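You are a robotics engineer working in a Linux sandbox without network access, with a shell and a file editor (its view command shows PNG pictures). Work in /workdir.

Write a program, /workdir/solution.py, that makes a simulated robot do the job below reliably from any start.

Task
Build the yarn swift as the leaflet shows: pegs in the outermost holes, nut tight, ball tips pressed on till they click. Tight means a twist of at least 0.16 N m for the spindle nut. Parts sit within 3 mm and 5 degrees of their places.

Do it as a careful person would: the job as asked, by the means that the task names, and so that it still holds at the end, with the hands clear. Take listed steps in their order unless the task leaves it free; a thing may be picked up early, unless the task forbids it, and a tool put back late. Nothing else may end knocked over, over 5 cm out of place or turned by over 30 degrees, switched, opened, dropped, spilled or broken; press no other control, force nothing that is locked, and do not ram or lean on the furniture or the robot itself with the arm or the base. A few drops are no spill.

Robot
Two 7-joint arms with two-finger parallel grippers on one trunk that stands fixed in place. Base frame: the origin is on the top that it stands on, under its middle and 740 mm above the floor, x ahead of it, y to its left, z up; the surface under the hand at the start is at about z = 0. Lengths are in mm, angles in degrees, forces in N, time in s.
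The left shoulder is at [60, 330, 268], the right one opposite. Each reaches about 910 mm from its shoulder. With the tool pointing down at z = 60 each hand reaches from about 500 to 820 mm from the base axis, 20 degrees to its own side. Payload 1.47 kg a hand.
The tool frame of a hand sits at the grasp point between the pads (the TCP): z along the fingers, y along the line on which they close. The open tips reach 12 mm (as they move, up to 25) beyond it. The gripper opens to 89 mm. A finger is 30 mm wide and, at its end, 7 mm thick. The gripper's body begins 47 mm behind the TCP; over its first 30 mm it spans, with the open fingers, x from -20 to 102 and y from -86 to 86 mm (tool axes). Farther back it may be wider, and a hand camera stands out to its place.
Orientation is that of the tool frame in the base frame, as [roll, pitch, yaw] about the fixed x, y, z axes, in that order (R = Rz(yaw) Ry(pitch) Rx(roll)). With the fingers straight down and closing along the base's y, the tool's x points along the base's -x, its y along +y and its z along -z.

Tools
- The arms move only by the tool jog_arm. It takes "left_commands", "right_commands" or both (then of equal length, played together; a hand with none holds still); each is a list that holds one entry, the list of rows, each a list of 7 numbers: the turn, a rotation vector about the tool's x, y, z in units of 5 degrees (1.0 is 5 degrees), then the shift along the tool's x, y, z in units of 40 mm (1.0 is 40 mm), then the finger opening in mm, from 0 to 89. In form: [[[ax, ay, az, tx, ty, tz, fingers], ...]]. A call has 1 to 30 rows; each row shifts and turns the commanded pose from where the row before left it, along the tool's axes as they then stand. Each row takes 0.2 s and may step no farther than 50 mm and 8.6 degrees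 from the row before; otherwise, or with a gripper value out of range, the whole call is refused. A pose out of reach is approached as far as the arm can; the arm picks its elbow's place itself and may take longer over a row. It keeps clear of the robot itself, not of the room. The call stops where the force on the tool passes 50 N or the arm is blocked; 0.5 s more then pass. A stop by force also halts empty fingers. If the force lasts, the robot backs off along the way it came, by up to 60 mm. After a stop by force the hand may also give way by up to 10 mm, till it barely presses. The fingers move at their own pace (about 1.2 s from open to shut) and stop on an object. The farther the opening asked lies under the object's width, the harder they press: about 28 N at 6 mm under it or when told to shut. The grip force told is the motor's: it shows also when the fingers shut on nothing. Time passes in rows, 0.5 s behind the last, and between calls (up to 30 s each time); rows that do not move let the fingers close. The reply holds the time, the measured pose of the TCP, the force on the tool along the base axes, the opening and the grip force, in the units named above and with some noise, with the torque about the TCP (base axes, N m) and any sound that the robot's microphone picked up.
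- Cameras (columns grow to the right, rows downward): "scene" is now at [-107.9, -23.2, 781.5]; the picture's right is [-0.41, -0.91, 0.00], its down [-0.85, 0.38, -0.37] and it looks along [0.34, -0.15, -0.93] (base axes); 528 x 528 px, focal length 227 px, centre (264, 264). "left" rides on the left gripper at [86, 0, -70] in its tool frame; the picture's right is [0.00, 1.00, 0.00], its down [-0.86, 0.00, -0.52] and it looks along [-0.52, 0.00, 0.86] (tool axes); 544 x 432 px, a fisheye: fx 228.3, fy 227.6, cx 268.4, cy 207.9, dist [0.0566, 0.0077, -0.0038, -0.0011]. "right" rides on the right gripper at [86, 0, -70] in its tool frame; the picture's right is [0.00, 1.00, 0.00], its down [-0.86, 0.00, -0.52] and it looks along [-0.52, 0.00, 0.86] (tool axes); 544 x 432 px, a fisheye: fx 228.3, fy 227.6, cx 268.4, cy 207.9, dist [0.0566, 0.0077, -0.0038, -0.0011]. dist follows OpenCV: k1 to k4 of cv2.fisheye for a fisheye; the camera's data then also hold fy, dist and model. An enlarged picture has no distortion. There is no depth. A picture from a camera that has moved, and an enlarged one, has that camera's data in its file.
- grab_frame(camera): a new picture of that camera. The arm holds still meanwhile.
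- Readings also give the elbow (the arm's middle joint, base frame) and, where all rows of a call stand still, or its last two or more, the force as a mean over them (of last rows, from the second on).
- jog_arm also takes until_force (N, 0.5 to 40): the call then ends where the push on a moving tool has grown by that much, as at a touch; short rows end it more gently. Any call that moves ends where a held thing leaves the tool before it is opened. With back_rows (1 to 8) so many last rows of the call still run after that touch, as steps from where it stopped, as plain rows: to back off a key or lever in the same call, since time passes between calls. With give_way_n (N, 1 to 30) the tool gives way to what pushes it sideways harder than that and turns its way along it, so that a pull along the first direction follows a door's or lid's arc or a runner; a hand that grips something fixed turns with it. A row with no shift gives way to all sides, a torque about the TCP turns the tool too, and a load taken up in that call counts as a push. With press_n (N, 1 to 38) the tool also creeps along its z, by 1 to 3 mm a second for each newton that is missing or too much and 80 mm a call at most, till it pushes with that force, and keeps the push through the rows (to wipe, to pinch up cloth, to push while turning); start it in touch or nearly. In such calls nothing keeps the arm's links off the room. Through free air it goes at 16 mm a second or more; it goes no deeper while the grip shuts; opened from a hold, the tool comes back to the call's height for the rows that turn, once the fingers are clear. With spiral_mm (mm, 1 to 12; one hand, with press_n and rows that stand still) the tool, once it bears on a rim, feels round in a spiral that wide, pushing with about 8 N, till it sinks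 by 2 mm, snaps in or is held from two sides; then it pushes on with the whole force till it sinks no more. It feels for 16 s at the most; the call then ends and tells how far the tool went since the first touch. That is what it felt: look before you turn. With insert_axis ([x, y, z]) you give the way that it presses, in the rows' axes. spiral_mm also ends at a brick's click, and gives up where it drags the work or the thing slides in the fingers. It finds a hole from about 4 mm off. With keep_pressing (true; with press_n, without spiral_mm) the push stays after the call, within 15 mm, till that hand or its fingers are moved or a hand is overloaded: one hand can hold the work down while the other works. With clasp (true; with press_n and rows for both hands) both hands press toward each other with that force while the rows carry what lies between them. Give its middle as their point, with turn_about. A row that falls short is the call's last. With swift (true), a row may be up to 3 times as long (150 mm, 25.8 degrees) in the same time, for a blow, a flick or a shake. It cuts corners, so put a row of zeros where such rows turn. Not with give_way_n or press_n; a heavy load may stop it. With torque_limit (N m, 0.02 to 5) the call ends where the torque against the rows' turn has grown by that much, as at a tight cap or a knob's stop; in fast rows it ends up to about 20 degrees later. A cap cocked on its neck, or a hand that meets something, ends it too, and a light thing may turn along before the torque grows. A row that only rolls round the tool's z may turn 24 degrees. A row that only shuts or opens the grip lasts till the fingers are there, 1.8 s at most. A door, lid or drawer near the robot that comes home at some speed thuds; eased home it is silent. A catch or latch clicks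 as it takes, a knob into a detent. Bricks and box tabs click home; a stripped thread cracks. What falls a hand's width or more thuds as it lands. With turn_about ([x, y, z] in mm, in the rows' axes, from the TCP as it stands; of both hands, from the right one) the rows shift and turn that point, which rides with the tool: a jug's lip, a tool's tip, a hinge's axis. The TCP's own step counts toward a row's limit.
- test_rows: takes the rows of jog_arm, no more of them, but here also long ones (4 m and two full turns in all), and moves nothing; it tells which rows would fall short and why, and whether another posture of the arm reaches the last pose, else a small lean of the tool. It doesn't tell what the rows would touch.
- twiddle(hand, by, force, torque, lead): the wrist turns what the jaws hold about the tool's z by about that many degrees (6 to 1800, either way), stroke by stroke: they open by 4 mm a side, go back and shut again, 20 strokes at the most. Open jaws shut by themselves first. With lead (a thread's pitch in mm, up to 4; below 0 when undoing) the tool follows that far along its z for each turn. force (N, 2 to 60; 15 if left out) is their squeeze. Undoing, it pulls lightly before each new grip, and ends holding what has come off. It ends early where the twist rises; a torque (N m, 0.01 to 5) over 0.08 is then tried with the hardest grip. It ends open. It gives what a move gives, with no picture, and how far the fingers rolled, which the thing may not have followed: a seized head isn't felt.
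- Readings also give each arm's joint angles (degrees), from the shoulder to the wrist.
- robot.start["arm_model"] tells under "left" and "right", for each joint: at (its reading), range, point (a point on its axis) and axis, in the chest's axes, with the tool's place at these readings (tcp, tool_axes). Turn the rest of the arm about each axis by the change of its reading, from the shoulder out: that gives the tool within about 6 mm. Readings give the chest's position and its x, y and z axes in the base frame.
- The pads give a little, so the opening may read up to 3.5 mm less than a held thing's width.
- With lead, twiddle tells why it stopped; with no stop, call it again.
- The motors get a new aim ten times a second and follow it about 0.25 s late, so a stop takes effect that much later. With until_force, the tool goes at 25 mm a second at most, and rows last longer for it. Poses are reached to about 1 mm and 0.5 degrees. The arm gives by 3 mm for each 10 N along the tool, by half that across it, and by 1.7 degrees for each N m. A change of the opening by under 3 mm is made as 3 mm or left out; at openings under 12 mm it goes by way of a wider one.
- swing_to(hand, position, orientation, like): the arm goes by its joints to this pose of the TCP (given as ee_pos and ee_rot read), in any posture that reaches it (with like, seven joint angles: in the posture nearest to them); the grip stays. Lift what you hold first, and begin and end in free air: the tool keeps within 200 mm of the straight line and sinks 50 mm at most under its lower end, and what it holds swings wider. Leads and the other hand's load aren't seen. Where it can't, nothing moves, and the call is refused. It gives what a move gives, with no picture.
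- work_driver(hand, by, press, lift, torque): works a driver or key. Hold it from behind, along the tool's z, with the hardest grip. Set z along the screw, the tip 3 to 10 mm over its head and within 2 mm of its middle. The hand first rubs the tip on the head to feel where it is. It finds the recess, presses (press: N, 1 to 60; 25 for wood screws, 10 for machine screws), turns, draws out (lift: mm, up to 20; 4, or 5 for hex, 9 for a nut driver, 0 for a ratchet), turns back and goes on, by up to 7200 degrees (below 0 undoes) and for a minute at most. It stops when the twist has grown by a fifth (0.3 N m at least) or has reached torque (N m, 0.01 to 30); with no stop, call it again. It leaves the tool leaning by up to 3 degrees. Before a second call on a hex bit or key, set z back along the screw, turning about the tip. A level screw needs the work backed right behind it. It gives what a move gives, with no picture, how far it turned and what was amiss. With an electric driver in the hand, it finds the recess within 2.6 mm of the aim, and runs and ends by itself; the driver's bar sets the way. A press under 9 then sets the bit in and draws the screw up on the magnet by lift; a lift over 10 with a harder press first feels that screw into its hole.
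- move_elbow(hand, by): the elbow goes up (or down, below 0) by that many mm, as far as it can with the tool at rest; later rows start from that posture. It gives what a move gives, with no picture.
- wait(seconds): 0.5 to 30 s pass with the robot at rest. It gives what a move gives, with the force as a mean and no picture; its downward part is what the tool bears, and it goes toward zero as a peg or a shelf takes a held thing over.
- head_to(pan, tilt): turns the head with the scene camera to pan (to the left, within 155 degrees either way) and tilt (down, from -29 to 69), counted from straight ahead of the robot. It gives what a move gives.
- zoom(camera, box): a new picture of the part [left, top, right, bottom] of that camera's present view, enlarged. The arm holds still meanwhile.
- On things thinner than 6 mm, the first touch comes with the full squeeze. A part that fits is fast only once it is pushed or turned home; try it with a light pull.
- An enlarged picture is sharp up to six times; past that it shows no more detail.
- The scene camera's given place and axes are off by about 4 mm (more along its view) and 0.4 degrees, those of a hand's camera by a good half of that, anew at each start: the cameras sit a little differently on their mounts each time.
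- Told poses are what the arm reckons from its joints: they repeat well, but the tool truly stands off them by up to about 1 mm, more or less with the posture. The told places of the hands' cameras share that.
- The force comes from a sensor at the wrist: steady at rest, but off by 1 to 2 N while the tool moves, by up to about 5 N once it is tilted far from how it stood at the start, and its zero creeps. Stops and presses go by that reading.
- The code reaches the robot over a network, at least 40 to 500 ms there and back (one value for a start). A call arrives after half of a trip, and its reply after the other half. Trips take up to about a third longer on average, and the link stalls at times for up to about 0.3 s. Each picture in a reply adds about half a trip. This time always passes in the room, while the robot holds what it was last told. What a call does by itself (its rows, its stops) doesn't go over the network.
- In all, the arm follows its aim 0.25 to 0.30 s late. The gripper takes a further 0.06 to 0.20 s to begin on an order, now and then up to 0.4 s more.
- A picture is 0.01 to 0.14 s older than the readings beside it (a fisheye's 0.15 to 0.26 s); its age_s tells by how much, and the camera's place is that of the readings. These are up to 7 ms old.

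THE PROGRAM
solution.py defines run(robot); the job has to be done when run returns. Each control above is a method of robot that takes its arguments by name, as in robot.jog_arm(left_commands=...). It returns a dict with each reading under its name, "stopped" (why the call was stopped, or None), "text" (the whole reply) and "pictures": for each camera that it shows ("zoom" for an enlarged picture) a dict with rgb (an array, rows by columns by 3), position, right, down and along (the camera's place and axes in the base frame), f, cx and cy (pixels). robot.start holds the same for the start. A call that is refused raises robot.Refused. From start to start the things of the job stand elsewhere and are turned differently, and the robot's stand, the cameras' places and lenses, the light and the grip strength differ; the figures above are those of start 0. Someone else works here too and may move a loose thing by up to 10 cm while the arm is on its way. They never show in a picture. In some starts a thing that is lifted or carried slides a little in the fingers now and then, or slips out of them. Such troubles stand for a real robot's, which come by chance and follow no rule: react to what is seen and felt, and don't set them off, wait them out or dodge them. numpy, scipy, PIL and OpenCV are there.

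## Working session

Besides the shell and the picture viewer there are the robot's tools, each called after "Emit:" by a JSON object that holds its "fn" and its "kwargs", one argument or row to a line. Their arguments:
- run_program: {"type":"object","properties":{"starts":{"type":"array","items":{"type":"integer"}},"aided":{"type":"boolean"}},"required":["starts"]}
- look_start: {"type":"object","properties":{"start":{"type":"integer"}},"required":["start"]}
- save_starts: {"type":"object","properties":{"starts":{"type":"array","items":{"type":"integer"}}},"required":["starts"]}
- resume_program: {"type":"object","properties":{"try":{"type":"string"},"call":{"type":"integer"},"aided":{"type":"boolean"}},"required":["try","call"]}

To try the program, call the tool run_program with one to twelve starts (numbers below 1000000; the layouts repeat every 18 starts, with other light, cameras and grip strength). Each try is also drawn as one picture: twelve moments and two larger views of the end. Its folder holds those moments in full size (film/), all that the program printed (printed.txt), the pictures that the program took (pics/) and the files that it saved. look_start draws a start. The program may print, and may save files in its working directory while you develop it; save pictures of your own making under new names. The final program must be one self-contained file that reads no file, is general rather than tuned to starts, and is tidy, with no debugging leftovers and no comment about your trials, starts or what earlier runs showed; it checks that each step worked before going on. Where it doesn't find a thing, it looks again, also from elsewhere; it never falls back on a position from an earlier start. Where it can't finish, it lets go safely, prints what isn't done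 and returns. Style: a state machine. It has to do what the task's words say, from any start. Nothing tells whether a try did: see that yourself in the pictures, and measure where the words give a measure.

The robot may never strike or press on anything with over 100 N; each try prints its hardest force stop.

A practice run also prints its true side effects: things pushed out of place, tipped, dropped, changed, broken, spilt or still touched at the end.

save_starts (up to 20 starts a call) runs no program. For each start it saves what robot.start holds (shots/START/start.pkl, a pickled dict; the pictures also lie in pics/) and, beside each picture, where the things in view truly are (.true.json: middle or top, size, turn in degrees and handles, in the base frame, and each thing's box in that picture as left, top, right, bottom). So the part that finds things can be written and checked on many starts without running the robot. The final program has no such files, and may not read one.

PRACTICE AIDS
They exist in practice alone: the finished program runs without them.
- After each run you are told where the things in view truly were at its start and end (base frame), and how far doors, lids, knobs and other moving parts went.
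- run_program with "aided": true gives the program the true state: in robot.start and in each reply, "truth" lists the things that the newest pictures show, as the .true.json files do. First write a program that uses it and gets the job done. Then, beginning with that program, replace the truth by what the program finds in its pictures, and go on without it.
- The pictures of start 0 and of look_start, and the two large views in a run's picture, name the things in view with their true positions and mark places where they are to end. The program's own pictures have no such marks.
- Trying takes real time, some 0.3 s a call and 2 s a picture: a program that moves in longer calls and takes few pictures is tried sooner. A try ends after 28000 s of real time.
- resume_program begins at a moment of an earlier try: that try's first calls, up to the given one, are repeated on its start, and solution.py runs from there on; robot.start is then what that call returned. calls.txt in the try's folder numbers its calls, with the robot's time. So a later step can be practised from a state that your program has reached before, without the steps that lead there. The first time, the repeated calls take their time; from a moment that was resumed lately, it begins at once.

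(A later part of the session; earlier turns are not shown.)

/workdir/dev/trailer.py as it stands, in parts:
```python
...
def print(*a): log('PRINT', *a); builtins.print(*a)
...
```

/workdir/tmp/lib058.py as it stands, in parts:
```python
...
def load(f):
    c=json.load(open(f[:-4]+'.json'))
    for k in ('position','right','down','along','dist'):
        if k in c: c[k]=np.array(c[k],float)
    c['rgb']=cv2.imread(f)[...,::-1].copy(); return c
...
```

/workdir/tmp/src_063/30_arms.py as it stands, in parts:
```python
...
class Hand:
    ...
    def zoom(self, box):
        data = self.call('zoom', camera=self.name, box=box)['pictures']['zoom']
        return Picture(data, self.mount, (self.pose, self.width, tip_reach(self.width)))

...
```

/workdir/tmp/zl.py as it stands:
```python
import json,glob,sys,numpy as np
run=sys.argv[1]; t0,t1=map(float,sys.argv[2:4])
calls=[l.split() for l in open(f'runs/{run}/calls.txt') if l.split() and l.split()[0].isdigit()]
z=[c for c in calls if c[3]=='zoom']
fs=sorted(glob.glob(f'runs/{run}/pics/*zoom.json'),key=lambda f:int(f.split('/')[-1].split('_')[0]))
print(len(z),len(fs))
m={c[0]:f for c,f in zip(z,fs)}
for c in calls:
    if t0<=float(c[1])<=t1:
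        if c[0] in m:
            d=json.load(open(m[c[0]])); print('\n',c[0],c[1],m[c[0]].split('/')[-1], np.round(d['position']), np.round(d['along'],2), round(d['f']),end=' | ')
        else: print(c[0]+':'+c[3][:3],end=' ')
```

View /workdir/tmp/a.png

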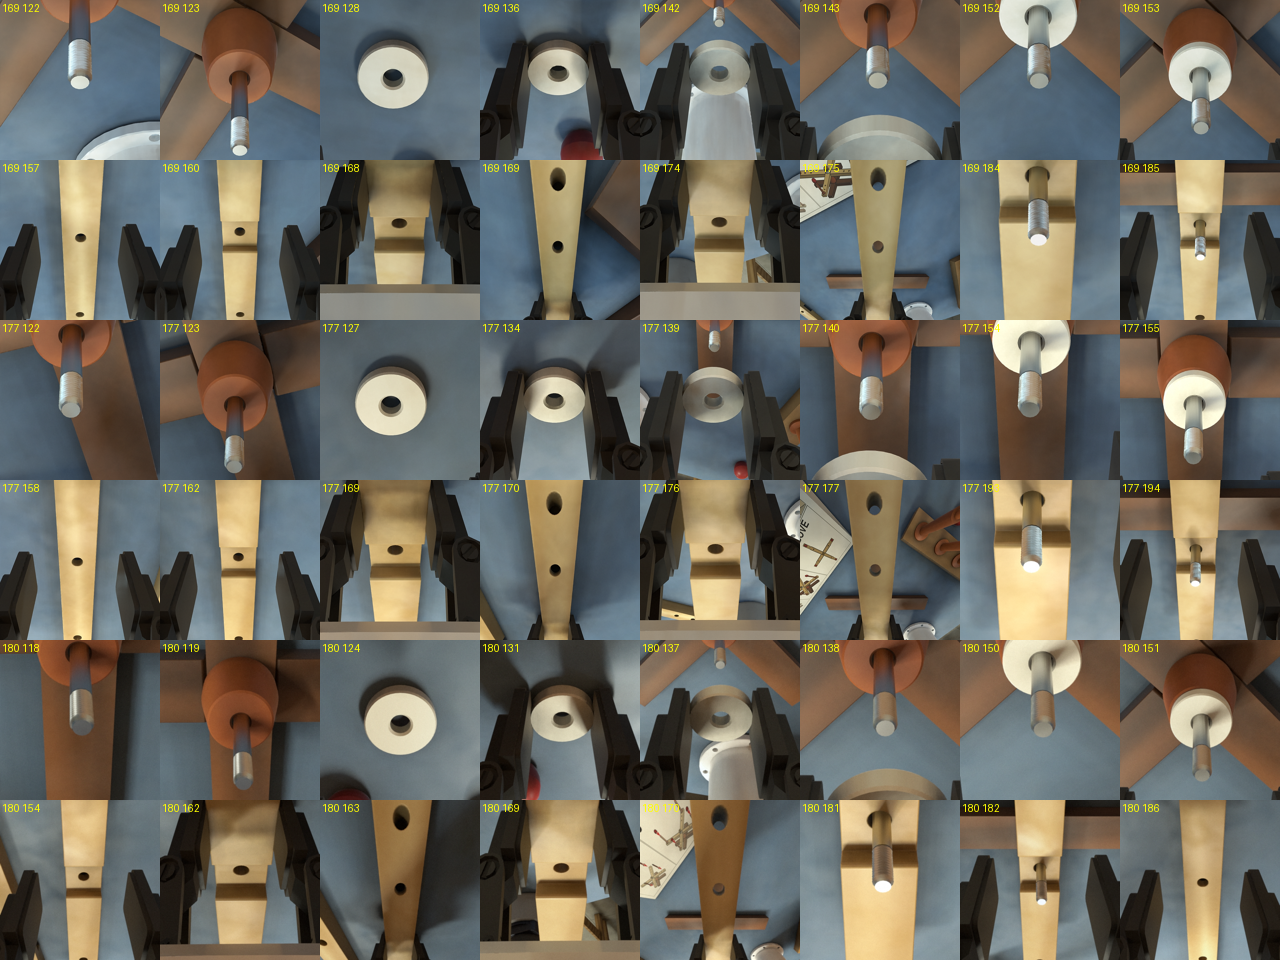

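Emit:
{"fn": "run_program", "kwargs": {
  "starts": [182,183,184,185,186,191,200,201,202,203,204,209]
}}

```text
start 182: the program ran to its end; ended at 1297 s after 766 calls; force stops 0; side effects: none; picture: runs/064_start182/film.png
truly, at the start (base frame, mm): 
truly, at the end (base frame, mm): swift base middle [302.0, -269.0, 58.0], turned -39.0 degrees; cross foot middle [301.0, -270.0, 11.0], turned -129.0 degrees; spacer column middle [301.0, -270.0, 42.0], turned -14.0 degrees; bearing ring middle [302.0, -269.0, 92.0], turned -31.0 degrees; swift arm middle [302.0, -270.0, 79.0], turned -39.0 degrees; swift arm middle [302.0, -270.0, 79.0], turned 51.0 degrees; yarn peg middle [175.0, -424.0, 130.0], turned -39.0 degrees; yarn peg middle [429.0, -116.0, 130.0], turned 6.0 degrees; yarn peg middle [148.0, -143.0, 130.0], turned 34.0 degrees; yarn peg middle [456.0, -396.0, 130.0], turned -54.0 degrees; spindle nut middle [302.0, -269.0, 105.0], turned 114.0 degrees; ball tip middle [176.0, -424.0, 189.0], turned 64.0 degrees; ball tip middle [429.0, -116.0, 189.0], turned 88.0 degrees; ball tip middle [148.0, -143.0, 189.0], turned 146.0 degrees; ball tip middle [457.0, -396.0, 189.0], turned 63.0 degrees
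the right arm was stopped: stopped (right hand): the held thing left the tool; the commanded pose is now the measured one
The yarn swift is built.

start 183: the program ran to its end; ended at 1324 s after 809 calls; force stops 0; side effects: none; picture: runs/064_start183/film.png
truly, at the start (base frame, mm): 
truly, at the end (base frame, mm): swift base middle [299.0, 363.0, 58.0], turned -38.0 degrees; cross foot middle [298.0, 363.0, 11.0], turned 52.0 degrees; spacer column middle [298.0, 363.0, 42.0], turned -38.0 degrees; bearing ring middle [299.0, 363.0, 92.0], turned -87.0 degrees; swift arm middle [299.0, 363.0, 79.0], turned -35.0 degrees; swift arm middle [299.0, 363.0, 79.0], turned 53.0 degrees; yarn peg middle [462.0, 247.0, 130.0], turned -6.0 degrees; yarn peg middle [137.0, 478.0, 130.0], turned 53.0 degrees; yarn peg middle [180.0, 202.0, 130.0], turned -68.0 degrees; yarn peg middle [418.0, 523.0, 130.0], turned -6.0 degrees; spindle nut middle [299.0, 363.0, 105.0], turned 27.0 degrees; ball tip middle [138.0, 478.0, 190.0], turned 122.0 degrees; ball tip middle [180.0, 202.0, 189.0], turned -16.0 degrees; ball tip middle [418.0, 523.0, 189.0], turned 125.0 degrees; ball tip middle [462.0, 247.0, 189.0], turned 61.0 degrees
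The yarn swift is built.

start 184: the program ran to its end; ended at 1261 s after 727 calls; force stops 0; side effects: none; picture: runs/064_start184/film.png
truly, at the start (base frame, mm): 
truly, at the end (base frame, mm): swift base middle [274.0, -310.0, 58.0], turned -130.0 degrees; cross foot middle [274.0, -310.0, 11.0], turned -40.0 degrees; spacer column middle [274.0, -310.0, 42.0], turned 2.0 degrees; bearing ring middle [275.0, -311.0, 92.0], turned 2.0 degrees; swift arm middle [275.0, -310.0, 79.0], turned 47.0 degrees; swift arm middle [275.0, -310.0, 79.0], turned -42.0 degrees; yarn peg middle [128.0, -175.0, 130.0], turned 48.0 degrees; yarn peg middle [422.0, -445.0, 130.0], turned -43.0 degrees; yarn peg middle [139.0, -458.0, 130.0], turned -104.0 degrees; yarn peg middle [409.0, -163.0, 130.0], turned -29.0 degrees; spindle nut middle [274.0, -310.0, 105.0], turned 140.0 degrees; ball tip middle [409.0, -163.0, 189.0], turned 115.0 degrees; ball tip middle [422.0, -445.0, 189.0], turned 47.0 degrees; ball tip middle [128.0, -175.0, 189.0], turned 142.0 degrees; ball tip middle [139.0, -458.0, 190.0], turned 5.0 degrees
The yarn swift is built.

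start 185: the program ran to its end; ended at 1320 s after 856 calls; force stops 0; side effects: none; picture: runs/064_start185/film.png
truly, at the start (base frame, mm): 
truly, at the end (base frame, mm): swift base middle [282.0, 393.0, 58.0], turned -22.0 degrees; cross foot middle [282.0, 392.0, 11.0], turned -112.0 degrees; spacer column middle [282.0, 392.0, 42.0], turned 7.0 degrees; bearing ring middle [282.0, 393.0, 92.0], turned 21.0 degrees; bearing ring middle [282.0, 393.0, 66.0], turned 11.0 degrees; swift arm middle [283.0, 393.0, 79.0], turned -25.0 degrees; swift arm middle [283.0, 393.0, 79.0], turned 67.0 degrees; yarn peg middle [205.0, 209.0, 130.0], turned -54.0 degrees; yarn peg middle [101.0, 476.0, 130.0], turned 49.0 degrees; yarn peg middle [360.0, 577.0, 130.0], turned 7.0 degrees; yarn peg middle [464.0, 310.0, 130.0], turned -40.0 degrees; spindle nut middle [282.0, 393.0, 105.0], turned -139.0 degrees; ball tip middle [205.0, 209.0, 189.0], turned 56.0 degrees; ball tip middle [464.0, 310.0, 189.0], turned 29.0 degrees; ball tip middle [360.0, 577.0, 189.0], turned 147.0 degrees; ball tip middle [101.0, 476.0, 189.0], turned 132.0 degrees
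the lower arm is not in the fingers as it was taken
the lower arm is not in the fingers as it was taken
the left hand was stopped: stopped in row 9 (left hand): the held thing left the tool; the commanded pose is now the measured one
The yarn swift is built.

start 186: the program ran to its end; ended at 1150 s after 744 calls; force stops 0; side effects: none; picture: runs/064_start186/film.png
truly, at the start (base frame, mm): 
truly, at the end (base frame, mm): swift base middle [275.0, -300.0, 58.0], turned -127.0 degrees; cross foot middle [274.0, -299.0, 11.0], turned -37.0 degrees; spacer column middle [274.0, -300.0, 42.0], turned -50.0 degrees; bearing ring middle [275.0, -300.0, 92.0], turned -11.0 degrees; swift arm middle [275.0, -300.0, 79.0], turned 52.0 degrees; swift arm middle [276.0, -299.0, 79.0], turned -38.0 degrees; yarn peg middle [119.0, -176.0, 130.0], turned 36.0 degrees; yarn peg middle [432.0, -423.0, 130.0], turned -98.0 degrees; yarn peg middle [151.0, -457.0, 130.0], turned -98.0 degrees; yarn peg middle [399.0, -143.0, 130.0], turned -24.0 degrees; spindle nut middle [275.0, -300.0, 105.0], turned 54.0 degrees; ball tip middle [119.0, -176.0, 189.0], turned 148.0 degrees; ball tip middle [432.0, -423.0, 189.0], turned 37.0 degrees; ball tip middle [399.0, -143.0, 189.0], turned 85.0 degrees; ball tip middle [151.0, -457.0, 190.0], turned -11.0 degrees
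The yarn swift is built.

start 191: the program ran to its end; ended at 1285 s after 817 calls; force stops 0; side effects: none; picture: runs/064_start191/film.png
truly, at the start (base frame, mm): 
truly, at the end (base frame, mm): swift base middle [265.0, 267.0, 58.0], turned -68.0 degrees; cross foot middle [265.0, 267.0, 11.0], turned -158.0 degrees; spacer column middle [265.0, 267.0, 42.0], turned -32.0 degrees; bearing ring middle [266.0, 267.0, 92.0], turned -44.0 degrees; swift arm middle [266.0, 267.0, 79.0], turned -67.0 degrees; swift arm middle [266.0, 266.0, 79.0], turned 23.0 degrees; yarn peg middle [81.0, 190.0, 130.0], turned -128.0 degrees; yarn peg middle [450.0, 343.0, 130.0], turned -53.0 degrees; yarn peg middle [189.0, 451.0, 130.0], turned -23.0 degrees; yarn peg middle [342.0, 82.0, 130.0], turned -113.0 degrees; spindle nut middle [265.0, 267.0, 105.0], turned 47.0 degrees; ball tip middle [82.0, 190.0, 189.0], turned 25.0 degrees; ball tip middle [450.0, 343.0, 189.0], turned 77.0 degrees; ball tip middle [342.0, 83.0, 189.0], turned 39.0 degrees; ball tip middle [189.0, 451.0, 189.0], turned 99.0 degrees
the fingers did not close on the foot
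The yarn swift is built.

start 200: the program ran to its end; ended at 1288 s after 755 calls; force stops 0; side effects: none; picture: runs/064_start200/film.png
truly, at the start (base frame, mm): 
truly, at the end (base frame, mm): swift base middle [287.0, -281.0, 58.0], turned -123.0 degrees; cross foot middle [286.0, -281.0, 11.0], turned -33.0 degrees; spacer column middle [286.0, -281.0, 42.0], turned -8.0 degrees; bearing ring middle [287.0, -280.0, 66.0], turned 22.0 degrees; bearing ring middle [287.0, -281.0, 92.0], turned -38.0 degrees; swift arm middle [287.0, -280.0, 79.0], turned 55.0 degrees; swift arm middle [287.0, -280.0, 79.0], turned -34.0 degrees; yarn peg middle [453.0, -392.0, 130.0], turned -19.0 degrees; yarn peg middle [122.0, -169.0, 130.0], turned 56.0 degrees; yarn peg middle [173.0, -444.0, 130.0], turned -79.0 degrees; yarn peg middle [402.0, -117.0, 130.0], turned -6.0 degrees; spindle nut middle [287.0, -281.0, 105.0], turned 117.0 degrees; ball tip middle [174.0, -443.0, 190.0], turned 55.0 degrees; ball tip middle [402.0, -117.0, 189.0], turned 92.0 degrees; ball tip middle [122.0, -169.0, 189.0], turned 153.0 degrees; ball tip middle [453.0, -392.0, 189.0], turned 69.0 degrees
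The yarn swift is built.

start 201: the program ran to its end; ended at 1478 s after 827 calls; force stops 0; side effects: none; picture: runs/064_start201/film.png
truly, at the start (base frame, mm): 
truly, at the end (base frame, mm): swift base middle [298.0, 362.0, 58.0], turned -31.0 degrees; cross foot middle [298.0, 362.0, 11.0], turned 59.0 degrees; spacer column middle [298.0, 362.0, 42.0], turned -33.0 degrees; bearing ring middle [298.0, 362.0, 92.0], turned -78.0 degrees; swift arm middle [298.0, 362.0, 79.0], turned -33.0 degrees; swift arm middle [299.0, 362.0, 79.0], turned 59.0 degrees; yarn peg middle [467.0, 254.0, 130.0], turned -3.0 degrees; yarn peg middle [195.0, 191.0, 130.0], turned -46.0 degrees; yarn peg middle [402.0, 533.0, 130.0], turned 14.0 degrees; yarn peg middle [130.0, 470.0, 130.0], turned 39.0 degrees; spindle nut middle [298.0, 362.0, 105.0], turned 13.0 degrees; ball tip middle [130.0, 470.0, 189.0], turned 126.0 degrees; ball tip middle [195.0, 191.0, 189.0], turned -8.0 degrees; ball tip middle [402.0, 533.0, 189.0], turned 129.0 degrees; ball tip middle [466.0, 255.0, 189.0], turned 63.0 degrees
the foot is not in the fingers as it was taken
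the foot is not in the fingers as it was taken
the foot is not where it was seen
The yarn swift is built.

start 202: the program ran to its end; ended at 1444 s after 809 calls; force stops 0; side effects: none; picture: runs/064_start202/film.png
truly, at the start (base frame, mm): 
truly, at the end (base frame, mm): swift base middle [272.0, -308.0, 58.0], turned -119.0 degrees; cross foot middle [272.0, -308.0, 11.0], turned -30.0 degrees; bearing ring middle [272.0, -308.0, 92.0], turned 13.0 degrees; swift arm middle [272.0, -308.0, 79.0], turned 58.0 degrees; swift arm middle [272.0, -307.0, 79.0], turned -32.0 degrees; yarn peg middle [104.0, -201.0, 130.0], turned 44.0 degrees; yarn peg middle [167.0, -477.0, 130.0], turned -90.0 degrees; yarn peg middle [441.0, -414.0, 130.0], turned -61.0 degrees; yarn peg middle [377.0, -138.0, 130.0], turned -15.0 degrees; spindle nut middle [272.0, -308.0, 105.0], turned 146.0 degrees; ball tip middle [377.0, -138.0, 189.0], turned 125.0 degrees; ball tip middle [441.0, -414.0, 189.0], turned 41.0 degrees; ball tip middle [168.0, -477.0, 190.0], turned 32.0 degrees; ball tip middle [104.0, -201.0, 189.0], turned 138.0 degrees
the right hand was stopped: stopped in row 7 (right hand): the held thing left the tool; the commanded pose is now the measured one
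the lower arm is not where it was seen
the right arm was stopped: stopped (right hand): the held thing left the tool; the commanded pose is now the measured one
The yarn swift is built.

start 203: the program ran to its end; ended at 1277 s after 782 calls; force stops 0; side effects: none; picture: runs/064_start203/film.png
truly, at the start (base frame, mm): 
truly, at the end (base frame, mm): swift base middle [283.0, 370.0, 58.0], turned -33.0 degrees; cross foot middle [282.0, 369.0, 11.0], turned -123.0 degrees; spacer column middle [282.0, 369.0, 42.0], turned -4.0 degrees; bearing ring middle [283.0, 370.0, 92.0], turned 15.0 degrees; bearing ring middle [282.0, 369.0, 66.0], turned -1.0 degrees; swift arm middle [283.0, 370.0, 79.0], turned -34.0 degrees; swift arm middle [283.0, 369.0, 79.0], turned 56.0 degrees; yarn peg middle [173.0, 203.0, 130.0], turned -64.0 degrees; yarn peg middle [394.0, 536.0, 130.0], turned 12.0 degrees; yarn peg middle [117.0, 480.0, 130.0], turned 41.0 degrees; yarn peg middle [449.0, 259.0, 130.0], turned -47.0 degrees; spindle nut middle [283.0, 370.0, 105.0], turned 149.0 degrees; ball tip middle [173.0, 203.0, 189.0], turned 44.0 degrees; ball tip middle [449.0, 259.0, 189.0], turned 22.0 degrees; ball tip middle [394.0, 536.0, 189.0], turned 136.0 degrees; ball tip middle [117.0, 480.0, 190.0], turned 124.0 degrees
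The yarn swift is built.

start 204: the program ran to its end; ended at 1435 s after 781 calls; force stops 0; side effects: none; picture: runs/064_start204/film.png
truly, at the start (base frame, mm): 
truly, at the end (base frame, mm): swift base middle [268.0, -297.0, 58.0], turned -139.0 degrees; cross foot middle [268.0, -296.0, 11.0], turned -49.0 degrees; spacer column middle [268.0, -296.0, 42.0], turned -62.0 degrees; bearing ring middle [268.0, -297.0, 92.0], turned -5.0 degrees; swift arm middle [268.0, -296.0, 79.0], turned 43.0 degrees; swift arm middle [268.0, -296.0, 79.0], turned -49.0 degrees; yarn peg middle [137.0, -146.0, 130.0], turned 42.0 degrees; yarn peg middle [400.0, -447.0, 130.0], turned -49.0 degrees; yarn peg middle [122.0, -432.0, 130.0], turned -106.0 degrees; yarn peg middle [414.0, -161.0, 130.0], turned -32.0 degrees; spindle nut middle [268.0, -297.0, 105.0], turned 32.0 degrees; ball tip middle [137.0, -146.0, 189.0], turned 152.0 degrees; ball tip middle [123.0, -431.0, 190.0], turned -1.0 degrees; ball tip middle [400.0, -447.0, 189.0], turned 43.0 degrees; ball tip middle [414.0, -161.0, 189.0], turned 72.0 degrees
the nut does not run down
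the ball is not where it was seen
The yarn swift is built.

start 209: the program ran to its end; ended at 1195 s after 781 calls; force stops 0; side effects: none; picture: runs/064_start209/film.png
truly, at the start (base frame, mm): 
truly, at the end (base frame, mm): swift base middle [275.0, 385.0, 58.0], turned -27.0 degrees; cross foot middle [274.0, 385.0, 11.0], turned -117.0 degrees; spacer column middle [274.0, 385.0, 42.0], turned 24.0 degrees; bearing ring middle [275.0, 385.0, 92.0], turned -32.0 degrees; bearing ring middle [275.0, 385.0, 66.0], turned -71.0 degrees; swift arm middle [275.0, 385.0, 79.0], turned -29.0 degrees; swift arm middle [275.0, 385.0, 79.0], turned 62.0 degrees; yarn peg middle [182.0, 208.0, 130.0], turned -89.0 degrees; yarn peg middle [449.0, 286.0, 130.0], turned -60.0 degrees; yarn peg middle [101.0, 483.0, 130.0], turned 14.0 degrees; yarn peg middle [368.0, 561.0, 130.0], turned -31.0 degrees; spindle nut middle [275.0, 385.0, 105.0], turned 118.0 degrees; ball tip middle [182.0, 208.0, 189.0], turned 63.0 degrees; ball tip middle [101.0, 483.0, 189.0], turned 146.0 degrees; ball tip middle [449.0, 286.0, 189.0], turned 76.0 degrees; ball tip middle [368.0, 561.0, 189.0], turned 92.0 degrees
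The yarn swift is built.
```

```bash
cd /workdir && grep -n twiddle runs/064_start204/calls.txt; t=$(grep twiddle runs/064_start204/calls.txt | head -1 | awk '{print $2}'); t2=$(grep twiddle runs/064_start204/calls.txt | tail -1 | awk '{print $2}'); python3 tmp/zl.py 064_start204 $(python3 -c "print($t-90)") $(python3 -c "print($t2+40)"); echo; for d in runs/063_* runs/064_*; do echo -n "$(basename $d):$(grep -c twiddle $d/calls.txt) "; done
python3 - <<'EOF'
import glob,json,numpy as np
from PIL import Image,ImageDraw
starts=(182,183,184,186,191,201,202,204)
W=128
im=Image.new('RGB',(W*12,W*len(starts)))
d=ImageDraw.Draw(im)
first={191:28,201:35}
for r,s in enumerate(starts):
    fs=sorted(glob.glob(f'runs/064_start{s}/pics/*zoom.png'),key=lambda f:int(f.split('/')[-1].split('_')[0]))
    a=first.get(s,25)
    for i,f in enumerate(fs[a:a+12]):
        im.paste(Image.open(f).convert('RGB').resize((W,W)),(i*W,r*W)); d.text((i*W+2,r*W+2),f'{s} {f.split("/")[-1][:3]}',fill='yellow')
im.save('tmp/a.png')
EOF
```

```text
229:229 447.5 s twiddle
230:230 512.5 s twiddle
231:231 551.2 s twiddle
232:232 564.0 s twiddle
233:233 576.9 s twiddle
234:234 589.7 s twiddle
243:243 616.2 s twiddle
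132 132
209:jog 210:jog 211:jog 212:jog 213:jog 
 214 363.9 250_zoom.json [ 119. -888.   98.] [ 0.26  0.45 -0.86] 834 | 215:jog 216:jog 217:swi 218:swi 
 219 372.8 256_zoom.json [ 339. -346.  255.] [-0.42  0.3  -0.86] 848 | 
 220 373.3 257_zoom.json [ 339. -346.  255.] [-0.42  0.3  -0.86] 1697 | 221:jog 222:jog 223:jog 224:jog 225:jog 226:jog 227:jog 228:jog 229:twi 230:twi 231:twi 232:twi 233:twi 234:twi 235:jog 236:jog 237:jog 238:jog 
 239 596.0 280_zoom.json [ 191. -337.  235.] [ 0.46  0.24 -0.85] 984 | 
 240 596.5 281_zoom.json [ 191. -337.  235.] [ 0.46  0.24 -0.85] 717 | 241:swi 242:jog 243:twi 244:jog 245:jog 246:jog 247:jog 248:jog 249:jog 250:jog 
 251 625.8 293_zoom.json [ 331. -356.  235.] [-0.37  0.36 -0.85] 984 | 252:jog 253:swi 
 254 629.3 296_zoom.json [ 338. -345.  270.] [-0.42  0.3  -0.86] 1694 | 
 255 629.9 297_zoom.json [ 338. -345.  270.] [-0.42  0.3  -0.86] 290 | 256:swi 257:jog 258:jog 259:jog 260:jog 261:jog 262:jog 263:jog 264:jog 
063_start169:3 063_start170:3 063_start171:3 063_start172:3 063_start174:3 063_start175:3 063_start176:3 063_start177:3 063_start178:3 063_start179:3 063_start180:3 063_start181:3 064_start182:3 064_start183:3 064_start184:3 064_start185:3 064_start186:3 064_start191:3 064_start200:3 064_start201:3 064_start202:3 064_start203:3 064_start204:7 064_start209:3 
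```

View /workdir/tmp/a.png

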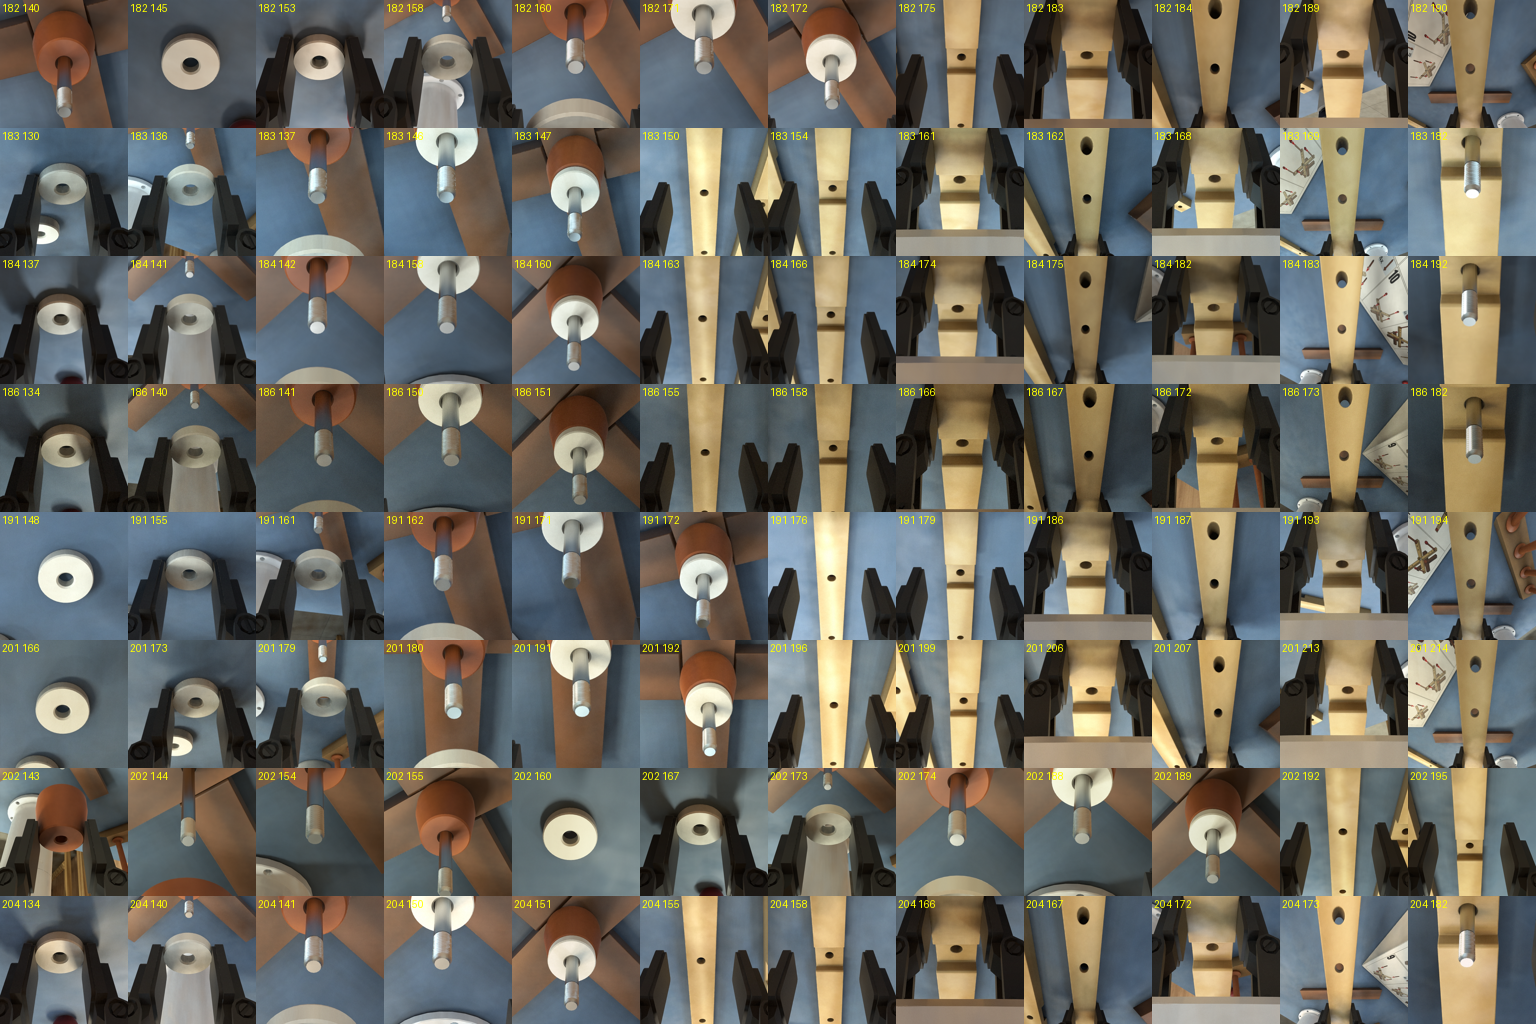

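```bash
cd /workdir && python3 - <<'EOF'
import glob,json,numpy as np
from PIL import Image,ImageDraw
W=320
im=Image.new('RGB',(W*4,W)); d=ImageDraw.Draw(im)
for i,n in enumerate((250,256,281,293)):
    im.paste(Image.open(f'runs/064_start204/pics/{n}_zoom.png').convert('RGB').resize((W,W)),(i*W,0)); d.text((i*W+2,2),str(n),fill='yellow')
im.save('tmp/a.png')
for r in sorted(glob.glob('runs/06[34]_*')):
    c=[l.split() for l in open(r+'/calls.txt') if l.split() and l.split()[0].isdigit()]
    k=max(i for i,x in enumerate(c) if x[3]=='twiddle'); n=0
    while c[k+1+n][3]=='jog_arm': n+=1
    print(r[-3:],'turn steps',n-6,end='; ')
print()
for f in sorted(glob.glob('runs/064_start204/pics/2[5-9]*right.json')):
    print(f[-14:],np.round(json.load(open(f))['position'],1))
EOF
cmp solution.py tmp/final_063.py && cmp solution.py runs/064_start204/solution.py && echo "solution.py is the file that was run"; grep -nE "open\(|truth|pickle|import os|sleep|TODO|debug" solution.py; grep -n "print(" solution.py; grep -c "" solution.py; for d in runs/063_* runs/064_*; do n=$(grep -vc "is built" $d/printed.txt); [ $n -gt 0 ] && echo "$(basename $d): $(grep -v 'is built' $d/printed.txt | cut -c1-95 | tr '\n' '|')"; done
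```

```text
169 turn steps 8; 170 turn steps 2; 171 turn steps 1; 172 turn steps 1; 174 turn steps 1; 175 turn steps 4; 176 turn steps 3; 177 turn steps 2; 178 turn steps 2; 179 turn steps 2; 180 turn steps 1; 181 turn steps 1; 182 turn steps 2; 183 turn steps 3; 184 turn steps 4; 185 turn steps 1; 186 turn steps 5; 191 turn steps 7; 200 turn steps 1; 201 turn steps 1; 202 turn steps 1; 203 turn steps 1; 204 turn steps 1; 209 turn steps 4; 
solution.py is the file that was run
2121:            print('a peg may still lean')
2188:                print(f'the cross stays askew by {abs(askew):.0f} degrees')
2231:        print('Not done:', ', '.join(step.name for step in STEPS[len(self.built):]) or 'squaring the cross')
2246:        print('The yarn swift is built.')
2253:                print(trouble)
2260
063_start172: the fingers did not close on the washer|
063_start174: the fingers did not close on the washer|
063_start175: the fingers did not close on the foot|the washer has left the fingers|
063_start179: the left arm was stopped: stopped (left hand): the held thing left the tool; the commanded pose|the ball is not where it was seen|
063_start180: the fingers did not close on the washer|
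064_start182: the right arm was stopped: stopped (right hand): the held thing left the tool; the commanded po|
064_start185: the lower arm is not in the fingers as it was taken|the lower arm is not in the fingers as it was taken|the left hand was stopped: stopped in row 9 (left hand): the held thing left the tool; the comm|
064_start191: the fingers did not close on the foot|
064_start201: the foot is not in the fingers as it was taken|the foot is not in the fingers as it was taken|the foot is not where it was seen|
064_start202: the right hand was stopped: stopped in row 7 (right hand): the held thing left the tool; the co|the lower arm is not where it was seen|the right arm was stopped: stopped (right hand): the held thing left the tool; the commanded po|
064_start204: the nut does not run down|the ball is not where it was seen|
```

View /workdir/tmp/a.png

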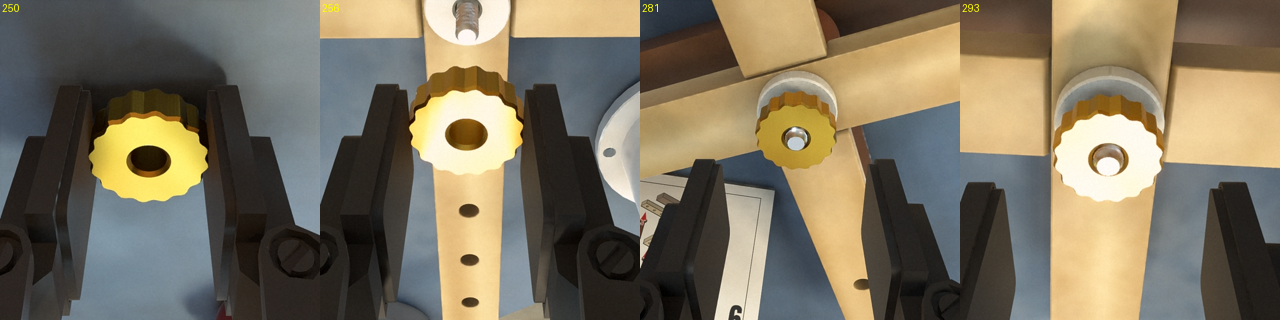

